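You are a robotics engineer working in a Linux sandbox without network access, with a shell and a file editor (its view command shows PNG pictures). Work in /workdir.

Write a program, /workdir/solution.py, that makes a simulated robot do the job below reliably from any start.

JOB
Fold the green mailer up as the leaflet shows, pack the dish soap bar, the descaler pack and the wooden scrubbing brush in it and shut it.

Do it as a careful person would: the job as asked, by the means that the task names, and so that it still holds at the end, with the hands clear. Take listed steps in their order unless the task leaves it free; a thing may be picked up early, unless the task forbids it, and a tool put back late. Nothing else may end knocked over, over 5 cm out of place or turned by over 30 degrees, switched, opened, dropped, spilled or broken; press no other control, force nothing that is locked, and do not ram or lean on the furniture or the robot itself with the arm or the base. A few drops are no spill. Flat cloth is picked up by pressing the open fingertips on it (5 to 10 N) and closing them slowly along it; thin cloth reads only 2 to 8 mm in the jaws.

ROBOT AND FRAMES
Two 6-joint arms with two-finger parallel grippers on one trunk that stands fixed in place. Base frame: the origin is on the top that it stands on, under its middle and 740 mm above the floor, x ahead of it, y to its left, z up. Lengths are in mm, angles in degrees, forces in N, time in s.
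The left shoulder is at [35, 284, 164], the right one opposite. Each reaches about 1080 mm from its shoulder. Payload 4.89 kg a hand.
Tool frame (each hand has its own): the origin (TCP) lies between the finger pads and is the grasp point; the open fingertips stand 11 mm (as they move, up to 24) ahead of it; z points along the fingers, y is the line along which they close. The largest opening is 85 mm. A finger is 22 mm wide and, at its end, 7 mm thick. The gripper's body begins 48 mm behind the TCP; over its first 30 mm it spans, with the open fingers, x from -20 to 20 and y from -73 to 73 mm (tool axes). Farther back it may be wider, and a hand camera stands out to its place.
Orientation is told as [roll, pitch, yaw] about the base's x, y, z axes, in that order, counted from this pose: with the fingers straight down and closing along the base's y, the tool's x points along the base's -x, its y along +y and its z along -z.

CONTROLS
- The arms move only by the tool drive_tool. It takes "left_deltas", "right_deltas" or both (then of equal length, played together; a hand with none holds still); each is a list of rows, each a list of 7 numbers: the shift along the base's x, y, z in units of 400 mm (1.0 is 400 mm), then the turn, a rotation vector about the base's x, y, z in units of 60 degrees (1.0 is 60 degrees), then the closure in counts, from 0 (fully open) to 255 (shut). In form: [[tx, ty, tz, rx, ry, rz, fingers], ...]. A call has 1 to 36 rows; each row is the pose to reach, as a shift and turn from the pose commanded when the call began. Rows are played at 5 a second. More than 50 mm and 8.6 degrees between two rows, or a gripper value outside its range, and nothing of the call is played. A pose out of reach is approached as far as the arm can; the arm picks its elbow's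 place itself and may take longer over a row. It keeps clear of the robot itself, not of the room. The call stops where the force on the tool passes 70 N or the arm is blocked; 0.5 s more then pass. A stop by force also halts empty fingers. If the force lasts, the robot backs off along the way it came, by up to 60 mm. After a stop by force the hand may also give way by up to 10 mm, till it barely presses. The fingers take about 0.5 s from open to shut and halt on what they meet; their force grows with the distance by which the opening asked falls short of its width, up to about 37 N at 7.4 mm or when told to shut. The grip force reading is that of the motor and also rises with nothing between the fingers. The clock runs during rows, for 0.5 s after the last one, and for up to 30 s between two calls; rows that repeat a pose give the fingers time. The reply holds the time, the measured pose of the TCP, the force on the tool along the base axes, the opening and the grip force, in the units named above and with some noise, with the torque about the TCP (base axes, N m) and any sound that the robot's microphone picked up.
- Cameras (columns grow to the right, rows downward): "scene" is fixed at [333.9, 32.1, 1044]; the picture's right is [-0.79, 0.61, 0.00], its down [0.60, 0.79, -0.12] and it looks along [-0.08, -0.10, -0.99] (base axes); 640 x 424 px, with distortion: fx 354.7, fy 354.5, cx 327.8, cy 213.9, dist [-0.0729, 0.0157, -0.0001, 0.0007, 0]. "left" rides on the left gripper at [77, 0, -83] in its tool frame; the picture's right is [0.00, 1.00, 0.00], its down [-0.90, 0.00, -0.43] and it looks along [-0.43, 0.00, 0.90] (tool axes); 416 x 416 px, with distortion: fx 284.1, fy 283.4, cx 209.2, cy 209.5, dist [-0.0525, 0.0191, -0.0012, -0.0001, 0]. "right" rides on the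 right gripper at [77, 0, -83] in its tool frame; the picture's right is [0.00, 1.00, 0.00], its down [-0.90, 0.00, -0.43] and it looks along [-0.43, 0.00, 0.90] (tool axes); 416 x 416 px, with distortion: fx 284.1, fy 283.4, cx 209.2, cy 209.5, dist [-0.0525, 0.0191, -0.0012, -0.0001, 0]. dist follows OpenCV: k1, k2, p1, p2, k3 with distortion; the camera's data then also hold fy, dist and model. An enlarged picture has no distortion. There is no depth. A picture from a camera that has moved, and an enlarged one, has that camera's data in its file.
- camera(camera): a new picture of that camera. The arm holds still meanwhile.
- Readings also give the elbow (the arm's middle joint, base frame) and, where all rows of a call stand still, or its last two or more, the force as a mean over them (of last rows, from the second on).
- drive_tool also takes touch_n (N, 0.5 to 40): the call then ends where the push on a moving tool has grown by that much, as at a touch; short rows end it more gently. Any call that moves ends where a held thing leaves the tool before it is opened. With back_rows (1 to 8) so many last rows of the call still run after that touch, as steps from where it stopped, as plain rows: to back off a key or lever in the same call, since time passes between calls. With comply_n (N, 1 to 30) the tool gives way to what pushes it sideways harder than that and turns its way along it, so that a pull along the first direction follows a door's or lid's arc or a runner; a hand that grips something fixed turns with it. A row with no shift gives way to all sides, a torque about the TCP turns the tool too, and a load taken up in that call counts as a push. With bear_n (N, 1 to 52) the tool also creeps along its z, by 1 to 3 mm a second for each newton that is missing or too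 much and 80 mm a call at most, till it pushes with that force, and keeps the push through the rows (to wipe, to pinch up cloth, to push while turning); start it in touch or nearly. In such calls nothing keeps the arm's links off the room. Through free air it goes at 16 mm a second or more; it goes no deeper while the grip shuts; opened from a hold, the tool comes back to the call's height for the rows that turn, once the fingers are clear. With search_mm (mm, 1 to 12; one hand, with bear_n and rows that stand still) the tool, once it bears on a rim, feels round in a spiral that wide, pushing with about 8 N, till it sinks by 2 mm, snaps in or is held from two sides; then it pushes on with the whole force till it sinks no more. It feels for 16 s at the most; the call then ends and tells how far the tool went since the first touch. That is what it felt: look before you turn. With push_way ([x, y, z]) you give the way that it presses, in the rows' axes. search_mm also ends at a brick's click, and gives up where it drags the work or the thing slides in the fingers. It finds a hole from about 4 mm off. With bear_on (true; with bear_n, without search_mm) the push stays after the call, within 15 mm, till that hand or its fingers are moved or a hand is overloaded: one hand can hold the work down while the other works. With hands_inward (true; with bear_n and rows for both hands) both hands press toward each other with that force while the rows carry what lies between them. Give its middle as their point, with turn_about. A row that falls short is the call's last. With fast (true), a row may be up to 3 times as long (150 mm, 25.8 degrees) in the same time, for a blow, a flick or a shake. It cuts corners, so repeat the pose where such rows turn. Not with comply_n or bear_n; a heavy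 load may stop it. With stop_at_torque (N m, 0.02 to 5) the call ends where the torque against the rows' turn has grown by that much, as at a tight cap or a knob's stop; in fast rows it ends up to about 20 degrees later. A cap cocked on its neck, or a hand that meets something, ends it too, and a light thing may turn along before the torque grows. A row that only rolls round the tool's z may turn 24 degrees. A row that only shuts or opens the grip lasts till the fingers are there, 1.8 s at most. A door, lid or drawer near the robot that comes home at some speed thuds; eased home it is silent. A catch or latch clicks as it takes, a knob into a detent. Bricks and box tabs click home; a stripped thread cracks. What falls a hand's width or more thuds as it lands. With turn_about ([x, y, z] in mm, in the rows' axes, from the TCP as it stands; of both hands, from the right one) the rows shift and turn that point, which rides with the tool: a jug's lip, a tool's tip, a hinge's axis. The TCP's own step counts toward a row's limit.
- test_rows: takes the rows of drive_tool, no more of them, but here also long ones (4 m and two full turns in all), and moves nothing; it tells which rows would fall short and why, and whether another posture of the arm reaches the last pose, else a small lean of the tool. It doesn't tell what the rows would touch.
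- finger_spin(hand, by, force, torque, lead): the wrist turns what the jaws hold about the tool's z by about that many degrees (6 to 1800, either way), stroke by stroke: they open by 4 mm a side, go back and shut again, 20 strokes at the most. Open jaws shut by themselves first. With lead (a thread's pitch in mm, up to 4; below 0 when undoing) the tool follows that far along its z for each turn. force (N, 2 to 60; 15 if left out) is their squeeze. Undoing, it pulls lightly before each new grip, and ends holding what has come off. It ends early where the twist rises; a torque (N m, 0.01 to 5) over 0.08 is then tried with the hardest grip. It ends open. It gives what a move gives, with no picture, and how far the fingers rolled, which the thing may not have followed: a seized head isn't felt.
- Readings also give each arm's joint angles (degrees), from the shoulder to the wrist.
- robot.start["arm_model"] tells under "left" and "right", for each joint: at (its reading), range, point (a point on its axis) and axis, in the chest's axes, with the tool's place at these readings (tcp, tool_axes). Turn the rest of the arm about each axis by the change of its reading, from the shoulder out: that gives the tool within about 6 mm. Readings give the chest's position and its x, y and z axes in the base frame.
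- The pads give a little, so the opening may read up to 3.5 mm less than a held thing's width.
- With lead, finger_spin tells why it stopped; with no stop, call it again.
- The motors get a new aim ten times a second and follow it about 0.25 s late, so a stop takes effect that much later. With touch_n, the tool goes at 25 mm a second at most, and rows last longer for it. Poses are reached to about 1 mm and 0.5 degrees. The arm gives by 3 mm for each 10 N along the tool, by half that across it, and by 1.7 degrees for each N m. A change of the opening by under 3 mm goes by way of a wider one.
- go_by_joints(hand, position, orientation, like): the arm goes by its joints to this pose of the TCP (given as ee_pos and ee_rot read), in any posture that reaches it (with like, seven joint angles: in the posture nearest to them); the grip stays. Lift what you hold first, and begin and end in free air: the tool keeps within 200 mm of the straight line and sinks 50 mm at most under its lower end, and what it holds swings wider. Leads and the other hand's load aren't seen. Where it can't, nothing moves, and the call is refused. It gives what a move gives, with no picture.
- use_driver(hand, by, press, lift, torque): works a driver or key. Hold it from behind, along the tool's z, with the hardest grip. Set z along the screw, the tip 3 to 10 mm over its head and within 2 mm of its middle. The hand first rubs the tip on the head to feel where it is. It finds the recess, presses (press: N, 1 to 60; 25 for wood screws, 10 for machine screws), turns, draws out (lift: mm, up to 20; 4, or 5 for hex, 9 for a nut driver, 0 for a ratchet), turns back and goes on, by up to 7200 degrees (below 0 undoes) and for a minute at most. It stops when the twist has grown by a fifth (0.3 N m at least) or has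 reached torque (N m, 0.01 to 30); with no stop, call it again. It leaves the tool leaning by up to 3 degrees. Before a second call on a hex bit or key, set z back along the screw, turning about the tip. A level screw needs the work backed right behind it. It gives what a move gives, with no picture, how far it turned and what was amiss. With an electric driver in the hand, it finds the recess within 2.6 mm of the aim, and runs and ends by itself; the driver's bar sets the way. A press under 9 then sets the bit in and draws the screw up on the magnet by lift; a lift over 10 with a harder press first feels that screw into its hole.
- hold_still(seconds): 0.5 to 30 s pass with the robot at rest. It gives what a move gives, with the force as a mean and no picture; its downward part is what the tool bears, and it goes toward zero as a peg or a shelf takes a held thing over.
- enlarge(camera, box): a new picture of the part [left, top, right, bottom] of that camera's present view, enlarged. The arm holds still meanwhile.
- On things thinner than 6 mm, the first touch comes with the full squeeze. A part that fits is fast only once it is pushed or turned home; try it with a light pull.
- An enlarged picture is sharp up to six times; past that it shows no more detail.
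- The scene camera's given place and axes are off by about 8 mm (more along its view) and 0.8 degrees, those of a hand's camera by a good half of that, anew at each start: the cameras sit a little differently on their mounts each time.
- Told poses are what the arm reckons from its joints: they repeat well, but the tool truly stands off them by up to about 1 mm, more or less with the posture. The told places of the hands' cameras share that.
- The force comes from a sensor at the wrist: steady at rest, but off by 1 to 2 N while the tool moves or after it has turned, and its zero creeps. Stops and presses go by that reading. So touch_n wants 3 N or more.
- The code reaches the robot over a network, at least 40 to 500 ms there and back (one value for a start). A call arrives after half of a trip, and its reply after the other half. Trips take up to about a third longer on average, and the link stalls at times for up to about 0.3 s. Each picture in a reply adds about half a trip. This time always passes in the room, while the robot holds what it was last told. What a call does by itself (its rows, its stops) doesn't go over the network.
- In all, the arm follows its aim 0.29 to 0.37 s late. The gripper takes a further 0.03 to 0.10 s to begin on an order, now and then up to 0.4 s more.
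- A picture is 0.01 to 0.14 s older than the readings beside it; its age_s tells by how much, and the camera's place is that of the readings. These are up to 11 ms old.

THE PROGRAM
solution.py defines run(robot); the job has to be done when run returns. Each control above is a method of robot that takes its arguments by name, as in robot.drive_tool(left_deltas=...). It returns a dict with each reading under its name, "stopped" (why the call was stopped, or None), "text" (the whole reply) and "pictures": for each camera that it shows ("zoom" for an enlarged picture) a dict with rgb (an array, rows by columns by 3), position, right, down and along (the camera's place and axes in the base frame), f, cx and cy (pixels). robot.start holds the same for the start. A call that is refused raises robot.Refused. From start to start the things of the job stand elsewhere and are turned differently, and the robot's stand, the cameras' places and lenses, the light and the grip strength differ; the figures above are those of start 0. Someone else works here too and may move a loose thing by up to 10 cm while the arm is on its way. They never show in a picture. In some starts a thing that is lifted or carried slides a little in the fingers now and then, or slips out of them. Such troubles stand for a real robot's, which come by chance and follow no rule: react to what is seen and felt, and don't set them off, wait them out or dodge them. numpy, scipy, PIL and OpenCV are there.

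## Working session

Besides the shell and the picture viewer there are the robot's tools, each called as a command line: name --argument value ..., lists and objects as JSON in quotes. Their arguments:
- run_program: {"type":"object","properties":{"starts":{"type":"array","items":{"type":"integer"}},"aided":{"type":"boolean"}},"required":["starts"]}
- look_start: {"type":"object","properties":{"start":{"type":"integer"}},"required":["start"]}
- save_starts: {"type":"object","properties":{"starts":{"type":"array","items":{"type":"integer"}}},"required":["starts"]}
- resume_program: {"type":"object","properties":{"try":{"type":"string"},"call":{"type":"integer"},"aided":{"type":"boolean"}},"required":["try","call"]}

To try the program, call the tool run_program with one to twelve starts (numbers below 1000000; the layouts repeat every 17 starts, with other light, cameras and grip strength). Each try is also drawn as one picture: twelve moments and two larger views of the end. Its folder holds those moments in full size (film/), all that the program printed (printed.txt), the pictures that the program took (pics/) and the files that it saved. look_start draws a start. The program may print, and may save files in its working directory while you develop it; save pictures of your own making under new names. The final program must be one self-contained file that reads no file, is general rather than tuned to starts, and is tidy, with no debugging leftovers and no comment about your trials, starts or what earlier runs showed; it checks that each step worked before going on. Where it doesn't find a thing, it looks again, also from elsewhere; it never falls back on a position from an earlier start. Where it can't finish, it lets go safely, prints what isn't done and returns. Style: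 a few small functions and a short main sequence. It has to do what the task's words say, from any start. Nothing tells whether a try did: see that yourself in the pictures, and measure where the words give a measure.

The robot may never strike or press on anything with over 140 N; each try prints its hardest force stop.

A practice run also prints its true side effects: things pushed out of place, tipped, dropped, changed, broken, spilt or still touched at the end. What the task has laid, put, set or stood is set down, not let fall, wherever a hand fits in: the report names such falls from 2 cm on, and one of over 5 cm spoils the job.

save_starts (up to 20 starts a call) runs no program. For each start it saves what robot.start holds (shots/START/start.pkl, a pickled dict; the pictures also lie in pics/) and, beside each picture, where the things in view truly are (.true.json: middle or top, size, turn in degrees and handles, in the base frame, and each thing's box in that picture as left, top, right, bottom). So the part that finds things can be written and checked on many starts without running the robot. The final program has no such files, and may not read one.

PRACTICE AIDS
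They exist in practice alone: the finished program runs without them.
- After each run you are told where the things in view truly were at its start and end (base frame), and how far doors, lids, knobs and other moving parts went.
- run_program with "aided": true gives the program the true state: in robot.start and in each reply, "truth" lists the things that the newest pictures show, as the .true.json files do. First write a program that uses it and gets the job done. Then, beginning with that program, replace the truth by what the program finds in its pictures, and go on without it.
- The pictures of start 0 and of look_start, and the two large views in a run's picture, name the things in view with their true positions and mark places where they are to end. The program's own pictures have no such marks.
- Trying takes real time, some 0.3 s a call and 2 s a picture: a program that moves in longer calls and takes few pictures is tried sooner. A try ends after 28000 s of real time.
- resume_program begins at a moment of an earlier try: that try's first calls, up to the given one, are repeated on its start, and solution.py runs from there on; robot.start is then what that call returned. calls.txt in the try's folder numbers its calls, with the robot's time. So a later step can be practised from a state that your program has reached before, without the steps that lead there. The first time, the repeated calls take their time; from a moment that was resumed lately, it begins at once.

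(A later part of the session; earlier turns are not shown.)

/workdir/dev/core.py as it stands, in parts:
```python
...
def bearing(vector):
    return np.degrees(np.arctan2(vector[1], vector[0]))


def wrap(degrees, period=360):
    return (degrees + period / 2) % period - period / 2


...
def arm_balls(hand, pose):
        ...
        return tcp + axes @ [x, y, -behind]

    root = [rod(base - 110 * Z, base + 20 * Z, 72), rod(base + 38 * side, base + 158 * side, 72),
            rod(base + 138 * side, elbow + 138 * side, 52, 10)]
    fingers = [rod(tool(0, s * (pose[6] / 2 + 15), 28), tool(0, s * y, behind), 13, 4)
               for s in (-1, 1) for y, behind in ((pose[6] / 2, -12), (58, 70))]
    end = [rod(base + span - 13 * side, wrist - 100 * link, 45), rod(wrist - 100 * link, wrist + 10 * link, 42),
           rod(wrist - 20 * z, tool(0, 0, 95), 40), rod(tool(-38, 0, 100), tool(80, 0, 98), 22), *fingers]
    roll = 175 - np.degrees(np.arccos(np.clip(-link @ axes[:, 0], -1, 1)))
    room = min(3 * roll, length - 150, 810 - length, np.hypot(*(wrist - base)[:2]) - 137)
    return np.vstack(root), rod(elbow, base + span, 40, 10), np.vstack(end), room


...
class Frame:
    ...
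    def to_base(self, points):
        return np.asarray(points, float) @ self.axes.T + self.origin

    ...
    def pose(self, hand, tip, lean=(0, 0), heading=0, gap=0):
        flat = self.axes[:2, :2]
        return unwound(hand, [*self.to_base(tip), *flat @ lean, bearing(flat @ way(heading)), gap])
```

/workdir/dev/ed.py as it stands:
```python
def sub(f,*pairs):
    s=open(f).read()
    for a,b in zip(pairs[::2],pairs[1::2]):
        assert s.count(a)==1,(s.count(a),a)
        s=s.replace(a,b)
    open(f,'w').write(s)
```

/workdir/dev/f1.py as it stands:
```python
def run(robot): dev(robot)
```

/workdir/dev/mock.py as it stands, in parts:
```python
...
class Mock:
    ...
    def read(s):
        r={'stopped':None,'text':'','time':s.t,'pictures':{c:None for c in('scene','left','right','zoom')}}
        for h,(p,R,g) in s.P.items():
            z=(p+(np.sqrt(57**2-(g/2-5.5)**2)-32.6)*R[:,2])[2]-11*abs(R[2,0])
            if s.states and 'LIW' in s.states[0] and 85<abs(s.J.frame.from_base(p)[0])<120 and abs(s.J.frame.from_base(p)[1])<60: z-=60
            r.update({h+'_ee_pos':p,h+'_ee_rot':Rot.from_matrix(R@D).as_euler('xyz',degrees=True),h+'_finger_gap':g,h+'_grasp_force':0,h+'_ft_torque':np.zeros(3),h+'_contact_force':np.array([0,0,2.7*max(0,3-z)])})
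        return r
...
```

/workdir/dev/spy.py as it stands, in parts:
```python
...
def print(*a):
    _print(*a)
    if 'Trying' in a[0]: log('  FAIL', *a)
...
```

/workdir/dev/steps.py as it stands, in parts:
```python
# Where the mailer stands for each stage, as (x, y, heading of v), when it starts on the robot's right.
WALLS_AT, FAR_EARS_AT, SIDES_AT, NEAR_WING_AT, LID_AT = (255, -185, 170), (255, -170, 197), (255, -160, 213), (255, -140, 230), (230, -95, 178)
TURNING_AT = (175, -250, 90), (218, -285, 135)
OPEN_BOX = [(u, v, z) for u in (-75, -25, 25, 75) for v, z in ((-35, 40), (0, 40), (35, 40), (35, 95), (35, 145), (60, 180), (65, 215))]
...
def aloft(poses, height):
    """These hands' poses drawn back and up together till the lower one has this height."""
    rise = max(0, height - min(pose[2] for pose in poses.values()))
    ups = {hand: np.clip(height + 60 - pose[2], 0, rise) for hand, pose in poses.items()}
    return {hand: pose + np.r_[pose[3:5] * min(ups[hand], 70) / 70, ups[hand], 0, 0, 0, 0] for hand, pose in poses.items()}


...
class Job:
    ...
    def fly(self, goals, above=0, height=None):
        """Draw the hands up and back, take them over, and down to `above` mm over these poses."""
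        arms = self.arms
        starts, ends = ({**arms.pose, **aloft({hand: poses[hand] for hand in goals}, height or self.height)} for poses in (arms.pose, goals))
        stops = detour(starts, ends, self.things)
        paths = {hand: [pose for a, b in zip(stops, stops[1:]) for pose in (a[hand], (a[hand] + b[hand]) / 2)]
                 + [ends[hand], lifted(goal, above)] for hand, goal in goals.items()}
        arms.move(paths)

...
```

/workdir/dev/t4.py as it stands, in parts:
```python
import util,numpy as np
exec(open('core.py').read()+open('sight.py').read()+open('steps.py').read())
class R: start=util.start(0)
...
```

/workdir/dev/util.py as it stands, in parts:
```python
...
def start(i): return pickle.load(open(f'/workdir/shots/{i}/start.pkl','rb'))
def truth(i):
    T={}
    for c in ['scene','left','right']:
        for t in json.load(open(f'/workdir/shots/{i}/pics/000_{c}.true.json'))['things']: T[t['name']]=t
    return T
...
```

resume_program --try "051_start51021" --call 181

```text
start 51021: the program ran to its end; ended at 561 s after 0 calls; force stops 0; side effects: pc soap is still touched; picture: runs/052_start51021/film.png
truly, at the start (base frame, mm): green mailer middle [96.0, -198.0, 2.0], turned 57.0 degrees; dish soap bar middle [207.0, 332.0, 18.0], turned -165.0 degrees; green mailer inside top [92.0, -195.0, 3.0], turned 57.0 degrees; descaler pack middle [237.0, 191.0, 18.0], turned -170.0 degrees; wooden scrubbing brush middle [222.0, 262.0, 19.0], turned -171.0 degrees; green mailer right front ear middle [236.0, -145.0, 2.0], turned to -0.0 degrees (shut 90.0, open 0.0)
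truly, at the end (base frame, mm): green mailer middle [230.0, -95.0, 2.0], turned 88.0 degrees; dish soap bar middle [236.0, 337.0, 90.0], turned -164.0 degrees; green mailer inside top [226.0, -95.0, 3.0], turned 88.0 degrees; descaler pack middle [237.0, 187.0, 18.0], turned -170.0 degrees; wooden scrubbing brush middle [222.0, 257.0, 19.0], turned -171.0 degrees; bread board middle [222.0, 256.0, 5.0], turned -168.0 degrees; green mailer left wall top middle [227.0, -190.0, 65.0], turned to 90.4 degrees (shut 90.0, open 0.0); green mailer left lid wing middle [182.0, -182.0, 124.0], turned to 86.2 degrees (shut 90.0, open 0.0); green mailer right wall top middle [232.0, 0.0, 64.0], turned to 91.5 degrees (shut 90.0, open 0.0); green mailer right outer wall middle [232.0, 4.0, 33.0], turned to 89.5 degrees (shut 90.0, open 0.0); green mailer left outer wall middle [227.0, -194.0, 33.0], turned to 89.5 degrees (shut 90.0, open 0.0); green mailer left inner wall middle [227.0, -186.0, 34.0], turned to 88.9 degrees (shut 90.0, open 0.0); green mailer right lid wing middle [187.0, -5.0, 124.0], turned to 86.7 degrees (shut 90.0, open 0.0); green mailer tuck flap middle [158.0, -93.0, 207.0], turned to 3.8 degrees (shut 90.0, open 0.0); green mailer front wall middle [289.0, -97.0, 33.0], turned to 88.7 degrees (shut 90.0, open 0.0); green mailer lid middle [162.0, -93.0, 122.0], turned to 1.8 degrees (shut 90.0, open 0.0)
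truly, parts that move: green mailer right front ear turns from 90 (shut) to 0 (open) degrees: -0 at the start, -16.8 to 161.2 on the way, 89.5 at the end; green mailer right outer wall turns from 90 (shut) to 0 (open) degrees: -0 at the start, -0.2 to 90.9 on the way, 89.5 at the end; green mailer right wall top turns from 90 (shut) to 0 (open) degrees: 0 at the start, 0 to 93.9 on the way, 91.5 at the end; green mailer right back ear turns from 90 (shut) to 0 (open) degrees: 0 at the start, -6.6 to 158.4 on the way, 89.5 at the end; green mailer right inner wall turns from 90 (shut) to 0 (open) degrees: 0 at the start, 0 to 110 on the way, 87.8 at the end; green mailer back wall turns from 90 (shut) to 0 (open) degrees: -0 at the start, -0.1 to 138.9 on the way, 84.9 at the end; green mailer front wall turns from 90 (shut) to 0 (open) degrees: 0 at the start, 0 to 142.4 on the way, 88.7 at the end; green mailer lid turns from 90 (shut) to 0 (open) degrees: -0 at the start, -0 to 15.7 on the way, 1.8 at the end
None
time: 560.7
left_ee_pos: [244.3, 339.0, 106.7]
left_ee_rot: [1.5, -26.6, -168.4]
left_contact_force: [0.2, -0.2, -0.3]
left_ft_torque: [0.01, 0.0, -0.02]
left_finger_gap: 48.0
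left_grasp_force: 21.2
left_joint angles: [-16.8, -24.2, 0.0, 142.1, 91.3, 90.8, 175.4]
left_elbow: [-104.8, 363.1, 552.1]
left hand out of reach, approached as far as the arm can: row 6 (row 6: joint 6 at its end (1 is at the shoulder); short by 6.0 mm and 7.0 degrees)
right_ee_pos: [430.4, -319.9, 281.1]
right_ee_rot: [-0.1, -0.2, 0.0]
right_contact_force: [0.0, 0.1, -0.1]
right_ft_torque: [-0.01, -0.01, 0.01]
right_finger_gap: 50.0
right_grasp_force: 0.1
right_joint angles: [-5.3, -17.9, 0.0, 114.6, 96.8, 90.1, -5.2]
right_elbow: [-69.0, -401.0, 568.0]
left joints allow a turn about the tool's z of: [350.0, 0.0]
chest position: [-0.2, 0.2, 163.8]
chest axes: [[1.0, 0.0, 0.0], [0.0, 1.0, 0.0], [0.0, 0.0, 1.0]]
```

```bash
cd /workdir/dev; cat > t15.py <<'E'
import sys; a=sys.argv[1:]; sys.argv=sys.argv[:1]
import mock,util,numpy as np,hashlib
S=mock.S
for i in map(int,a):
    st=util.start(i); st['truth']=list(util.truth(i).values()); m=mock.Mock(st); h=hashlib.md5(); d=m.drive_tool
    def dt(**kw): h.update(str([np.round(v,4).tolist() for v in kw.values()]).encode()); return d(**kw)
    m.drive_tool=dt
    S['run'](m); print(i,round(m.t),h.hexdigest()[:6],[v for v in m.worst.values() if 'mast' not in v[1]])
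E
cat core.py sight.py steps.py main.py spy.py f1.py > ../solution.py; nproc; seq 0 16 | xargs -P 4 -n 1 python t15.py | sort -n > /tmp/before.txt
python - <<'E'
from ed import sub
sub('core.py','''    roll = 175 - np.degrees(np.arccos(np.clip(-link @ axes[:, 0], -1, 1)))
''','''    wound = pose[5] - swing - 180
    roll = 175 - abs(wound + wrap(bearing(-link @ axes) - wound))
''')
sub('steps.py','''WALLS_AT, FAR_EARS_AT, SIDES_AT, NEAR_WING_AT, LID_AT = (255, -185, 170), (255, -170, 197), (255, -160, 213), (255, -140, 230), (230, -95, 178)
''','''WALLS_AT, FAR_EARS_AT, SIDES_AT = (255, -185, 170), (255, -170, 197), (255, -160, 213)
NEAR_WING_AT, LID_AT = (255, -140, 230), (230, -95, 178)
''','''        arms = self.arms
        starts, ends = ({**arms.pose, **aloft({hand: poses[hand] for hand in goals}, height or self.height)} for poses in (arms.pose, goals))
''','''        arms, height = self.arms, height or self.height
        starts, ends = ({**arms.pose, **aloft({hand: poses[hand] for hand in goals}, height)} for poses in (arms.pose, goals))
''')
E
cat core.py sight.py steps.py main.py spy.py f1.py > ../solution.py; seq 0 16 | xargs -P 4 -n 1 python t15.py | sort -n > /tmp/after.txt; paste /tmp/before.txt /tmp/after.txt | cut -c1-200
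```

```text
2
0 669 6bdba8 []	0 669 6bdba8 []
1 657 9f3632 []	1 657 9f3632 []
2 680 19e7c0 []	2 680 19e7c0 []
3 683 4f7d4c []	3 683 4f7d4c []
4 697 7d88f3 []	4 697 7d88f3 []
5 656 3f044d []	5 656 3f044d []
6 673 48735d []	6 673 48735d []
7 658 c2298c []	7 658 c2298c []
8 676 16ffe3 []	8 676 16ffe3 []
9 677 79cb4f []	9 677 79cb4f []
10 665 901e8c []	10 665 901e8c []
11 670 3cdc2d []	11 670 3cdc2d []
12 664 2d0ea2 []	12 664 2d0ea2 []
13 679 1ab60a []	13 679 1ab60a []
14 658 01878e []	14 658 01878e []
15 688 58804a []	15 688 58804a []
16 677 df8cc8 []	16 677 df8cc8 []
```

```bash
cd /workdir/dev; cat > t16.py <<'E'
import sys; a=sys.argv[1:]; sys.argv=sys.argv[:1]
import mock,util,numpy as np,copy,time
S=mock.S; msgs=[]; S['_print']=lambda *a: msgs.append(' '.join(map(str,a))[:60])
for i in map(int,a):
  bad=[]; rng=np.random.default_rng(i); cpu=0
  for k in range(14):
    st=util.start(i); T=util.truth(i); st['truth']=list(T.values())
    for g in S['GOODS']: t=T[g.name]; t['centre']=list(np.array(t['centre'])+np.r_[rng.normal(0,2,2),0]); t['yaw']+=rng.normal(0,1.5)
    m=mock.Mock(st); msgs.clear(); t0=time.process_time()
    try: S['dev'](m,10,12,S['LID_AT'])
    except KeyError: pass
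    cpu=max(cpu,time.process_time()-t0)
    bad+=list(m.worst.values())+list(set(msgs))
  print(i,round(cpu),bad)
E
cat ../solution_051.bak spy.py f1.py > ../solution.py; echo 4 12 | xargs -P 2 -n 1 python t16.py | cut -c1-500;  cat core.py sight.py steps.py main.py spy.py f1.py > ../solution.py; echo after; echo 4 12 1 2 6 7 10 15 16 3 | xargs -P 2 -n 1 python t16.py | cut -c1-500
```

```text
12 3 []
4 3 []
after
12 3 []
4 3 []
1 3 []
2 3 []
6 3 []
7 3 []
10 3 []
15 3 []
16 3 []
3 3 []
```

```bash
cd /workdir/dev; cat > t17.py <<'E'
import sys,numpy as np,time
def load(f):
    S={}; exec(f,S); return S
old=load(open('/workdir/solution_051.bak').read()); new=load(''.join(open(f+'.py').read() for f in 'core sight steps main'.split()))
S=(old,new)[int(sys.argv[1])]
rng=np.random.default_rng(1); F=S['Frame']((230,-95),178,1); things=np.vstack([S['MAST'],np.insert(F.to_base(S['OPEN_BOX']),3,28,axis=1)])
rest=np.array([430,-320,260,0,0,180,50.]); out=[]
for k in range(60):
    G=S['Frame'](np.array([207,332])+rng.normal(0,2,2),15+rng.normal(0,2),1)
    P=[]
    for heading,lean,tilt,twist in S['product']((90,-90),(10,18,26),(0,10,-10),(0,10,-10)):
        p=G.pose('left',(0,0,40),(tilt,lean*np.sign(heading)),heading+twist,70); r=min(14,S['clearance']({'left':S['lifted'](p,-30)},things))
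        P.append((r-.3*(lean+abs(twist))-.8*abs(tilt)-p[5]/200,lean,twist,p))
    _,lean,twist,p=max(P,key=lambda a:a[0]); h=50+1.4*lean
    p=S['with_gap'](S['lifted'](p,-24),32)
    a={'left':S['aloft']({'left':p},h)['left'],'right':rest}; b={'left':F.pose('left',(175,-45,h),(0,-lean),-90,32),'right':rest}
    try: st=S['detour'](a,b,things)
    except S['Failed']: out.append('F'); continue
    w=min(new['clearance']({'left':x['left']+s*(y['left']-x['left'])},things) for x,y in zip(st,st[1:]) for s in np.linspace(0,1,30))
    out.append(f"{twist}:{len(st)}:{w:.0f}:{max(x['left'][0] for x in st):.0f}")
print(*out)
E
python t17.py 0 > /tmp/o0 & python t17.py 1 > /tmp/o1; wait; cat /tmp/o0; echo; cat /tmp/o1
```

```text
-10:3:22:281 -10:3:22:281 -10:3:22:281 -10:3:20:281 -10:3:23:281 -10:3:22:281 -10:3:22:281 -10:3:21:281 -10:3:21:281 -10:3:21:281 -10:3:20:281 -10:3:20:281 -10:3:19:281 -10:3:22:281 -10:3:21:281 -10:3:23:281 -10:3:22:281 -10:3:24:281 -10:3:18:281 -10:3:21:281 -10:3:24:281 -10:3:23:281 -10:3:26:281 -10:3:24:281 -10:3:22:281 -10:3:24:281 -10:3:19:281 -10:3:22:281 -10:3:24:281 -10:3:21:281 -10:3:22:281 -10:3:28:281 -10:3:25:281 -10:3:19:281 -10:3:19:281 -10:3:24:281 -10:3:22:281 -10:3:19:281 -10:3:23:281 -10:3:19:281 -10:3:25:281 -10:3:27:281 -10:3:25:281 -10:3:20:281 -10:3:22:281 -10:3:24:281 -10:3:23:281 -10:3:21:281 -10:3:21:281 -10:3:25:281 -10:3:23:281 -10:3:18:281 -10:3:27:281 -10:3:23:281 -10:3:20:281 -10:3:23:281 -10:3:22:281 -10:3:21:281 -10:3:24:281 -10:3:20:281

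-10:3:22:281 -10:3:22:281 -10:3:22:281 -10:3:20:281 -10:3:23:281 -10:3:22:281 -10:3:22:281 -10:3:21:281 -10:3:21:281 -10:3:21:281 -10:3:20:281 -10:3:20:281 -10:3:19:281 -10:3:22:281 -10:3:21:281 -10:3:23:281 -10:3:22:281 -10:3:24:281 -10:3:18:281 -10:3:21:281 -10:3:24:281 -10:3:23:281 -10:3:26:281 -10:3:24:281 -10:3:22:281 -10:3:24:281 -10:3:19:281 -10:3:22:281 -10:3:24:281 -10:3:21:281 -10:3:22:281 -10:3:28:281 -10:3:25:281 -10:3:19:281 -10:3:19:281 -10:3:24:281 -10:3:22:281 -10:3:19:281 -10:3:23:281 -10:3:19:281 -10:3:25:281 -10:3:27:281 -10:3:25:281 -10:3:20:281 -10:3:22:281 -10:3:24:281 -10:3:23:281 -10:3:21:281 -10:3:21:281 -10:3:25:281 -10:3:23:281 -10:3:18:281 -10:3:27:281 -10:3:23:281 -10:3:20:281 -10:3:23:281 -10:3:22:281 -10:3:21:281 -10:3:24:281 -10:3:20:281
```

```bash
cd /workdir/dev; sed -e 's/range(60)/range(6)/' -e 's/^    w=min.*/    np.set_printoptions(suppress=True,precision=0); import kin; print(*[(x["left"][:6],round(S["arm_swing"]("left",x["left"])),round(kin.ik("left",*S["tool_frame"](x["left"]))[0][5])) for x in [{"left":p}]+st]); w=0/' t17.py > /tmp/t.py; PYTHONPATH=. python /tmp/t.py 0 | sed 's/array//g; s/  */ /g'
```

```text
Traceback (most recent call last):
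  File "/tmp/t.py", line 4, in <module>
    old=load(open('/workdir/solution_051.bak').read()); new=load(''.join(open(f+'.py').read() for f in 'core sight steps main'.split()))
  File "/tmp/t.py", line 3, in load
    S={}; exec(f,S); return S
          ~~~~^^^^^
  File "<string>", line 8, in <module>
ModuleNotFoundError: No module named 'cv2'
```

```bash
cd /workdir/dev; cp /tmp/t.py t18.py; python t18.py 0 | sed 's/array//g; s/  */ /g'
```

```text
(([208., 334., 16., 25., 7., 366.]), 18, 168) (([233., 341., 86., 25., 7., 366.]), 18, 168) (([257., 209., 86., 26., 3., 182.]), -11, 11) (([281., 78., 86., 26., -1., -2.]), -30, -155)
(([204., 334., 16., 25., 7., 366.]), 19, 167) (([229., 341., 86., 25., 7., 366.]), 18, 168) (([255., 210., 86., 25., 3., 182.]), -11, 11) (([281., 78., 86., 26., -1., -2.]), -30, -155)
(([206., 333., 16., 25., 7., 366.]), 18, 168) (([231., 340., 86., 25., 7., 366.]), 18, 168) (([231., 340., 86., 25., 7., 366.]), 18, 168) (([281., 78., 86., 26., -1., -2.]), -30, -155)
(([208., 332., 16., 25., 7., 366.]), 18, 168) (([233., 339., 86., 25., 7., 366.]), 18, 168) (([257., 209., 86., 25., 3., 182.]), -11, 11) (([281., 78., 86., 26., -1., -2.]), -30, -155)
(([206., 332., 16., 25., 6., 364.]), 17, 167) (([231., 338., 86., 25., 6., 364.]), 17, 167) (([256., 208., 86., 26., 3., 181.]), -11, 11) (([281., 78., 86., 26., -1., -2.]), -30, -155)
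(([208., 332., 16., 25., 6., 364.]), 17, 167) (([233., 339., 86., 25., 6., 364.]), 17, 168) (([257., 208., 86., 26., 3., 181.]), -11, 11) (([281., 78., 86., 26., -1., -2.]), -30, -155)
-10:3:0:281 -10:3:0:281 -10:3:0:281 -10:3:0:281 -10:3:0:281 -10:3:0:281
```

```bash
cd /workdir/dev; python - <<'E'
from ed import sub
sub('steps.py','for pose in (a[hand], (a[hand] + b[hand]) / 2)]','for pose in np.linspace(a[hand], b[hand], 3, endpoint=False)]')
E
cat core.py sight.py steps.py main.py spy.py f1.py > ../solution.py; seq 0 16 | xargs -P 2 -n 1 python t15.py | sort -n | awk '{$3=""; printf "%s; ",$0}'; echo; sed 's/range(14)/range(40)/' t16.py > t19.py; python t19.py 4; cat ../solution_051.bak spy.py f1.py > ../solution.py; python t19.py 4 | cut -c1-300
cat core.py sight.py steps.py main.py > ../solution.py; md5sum ../solution.py; cp ../solution.py ../solution_053.bak; python -c "
print([17*k+l for k,l in zip(range(8011,20000,503),(0,3,5,7,8,10,13,4,2,15))])"
```

```text
0 689  []; 1 677  []; 2 699  []; 3 704  []; 4 716  []; 5 676  []; 6 694  []; 7 679  []; 8 694  []; 9 697  []; 10 684  []; 11 691  []; 12 683  []; 13 700  []; 14 677  []; 15 707  []; 16 698  []; 
4 3 []
4 3 []
6450f18ec8333c86925d2ca5a1b5de06  ../solution.py
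[136187, 144741, 153294, 161847, 170399, 178952, 187506, 196048, 204597, 213161]
```

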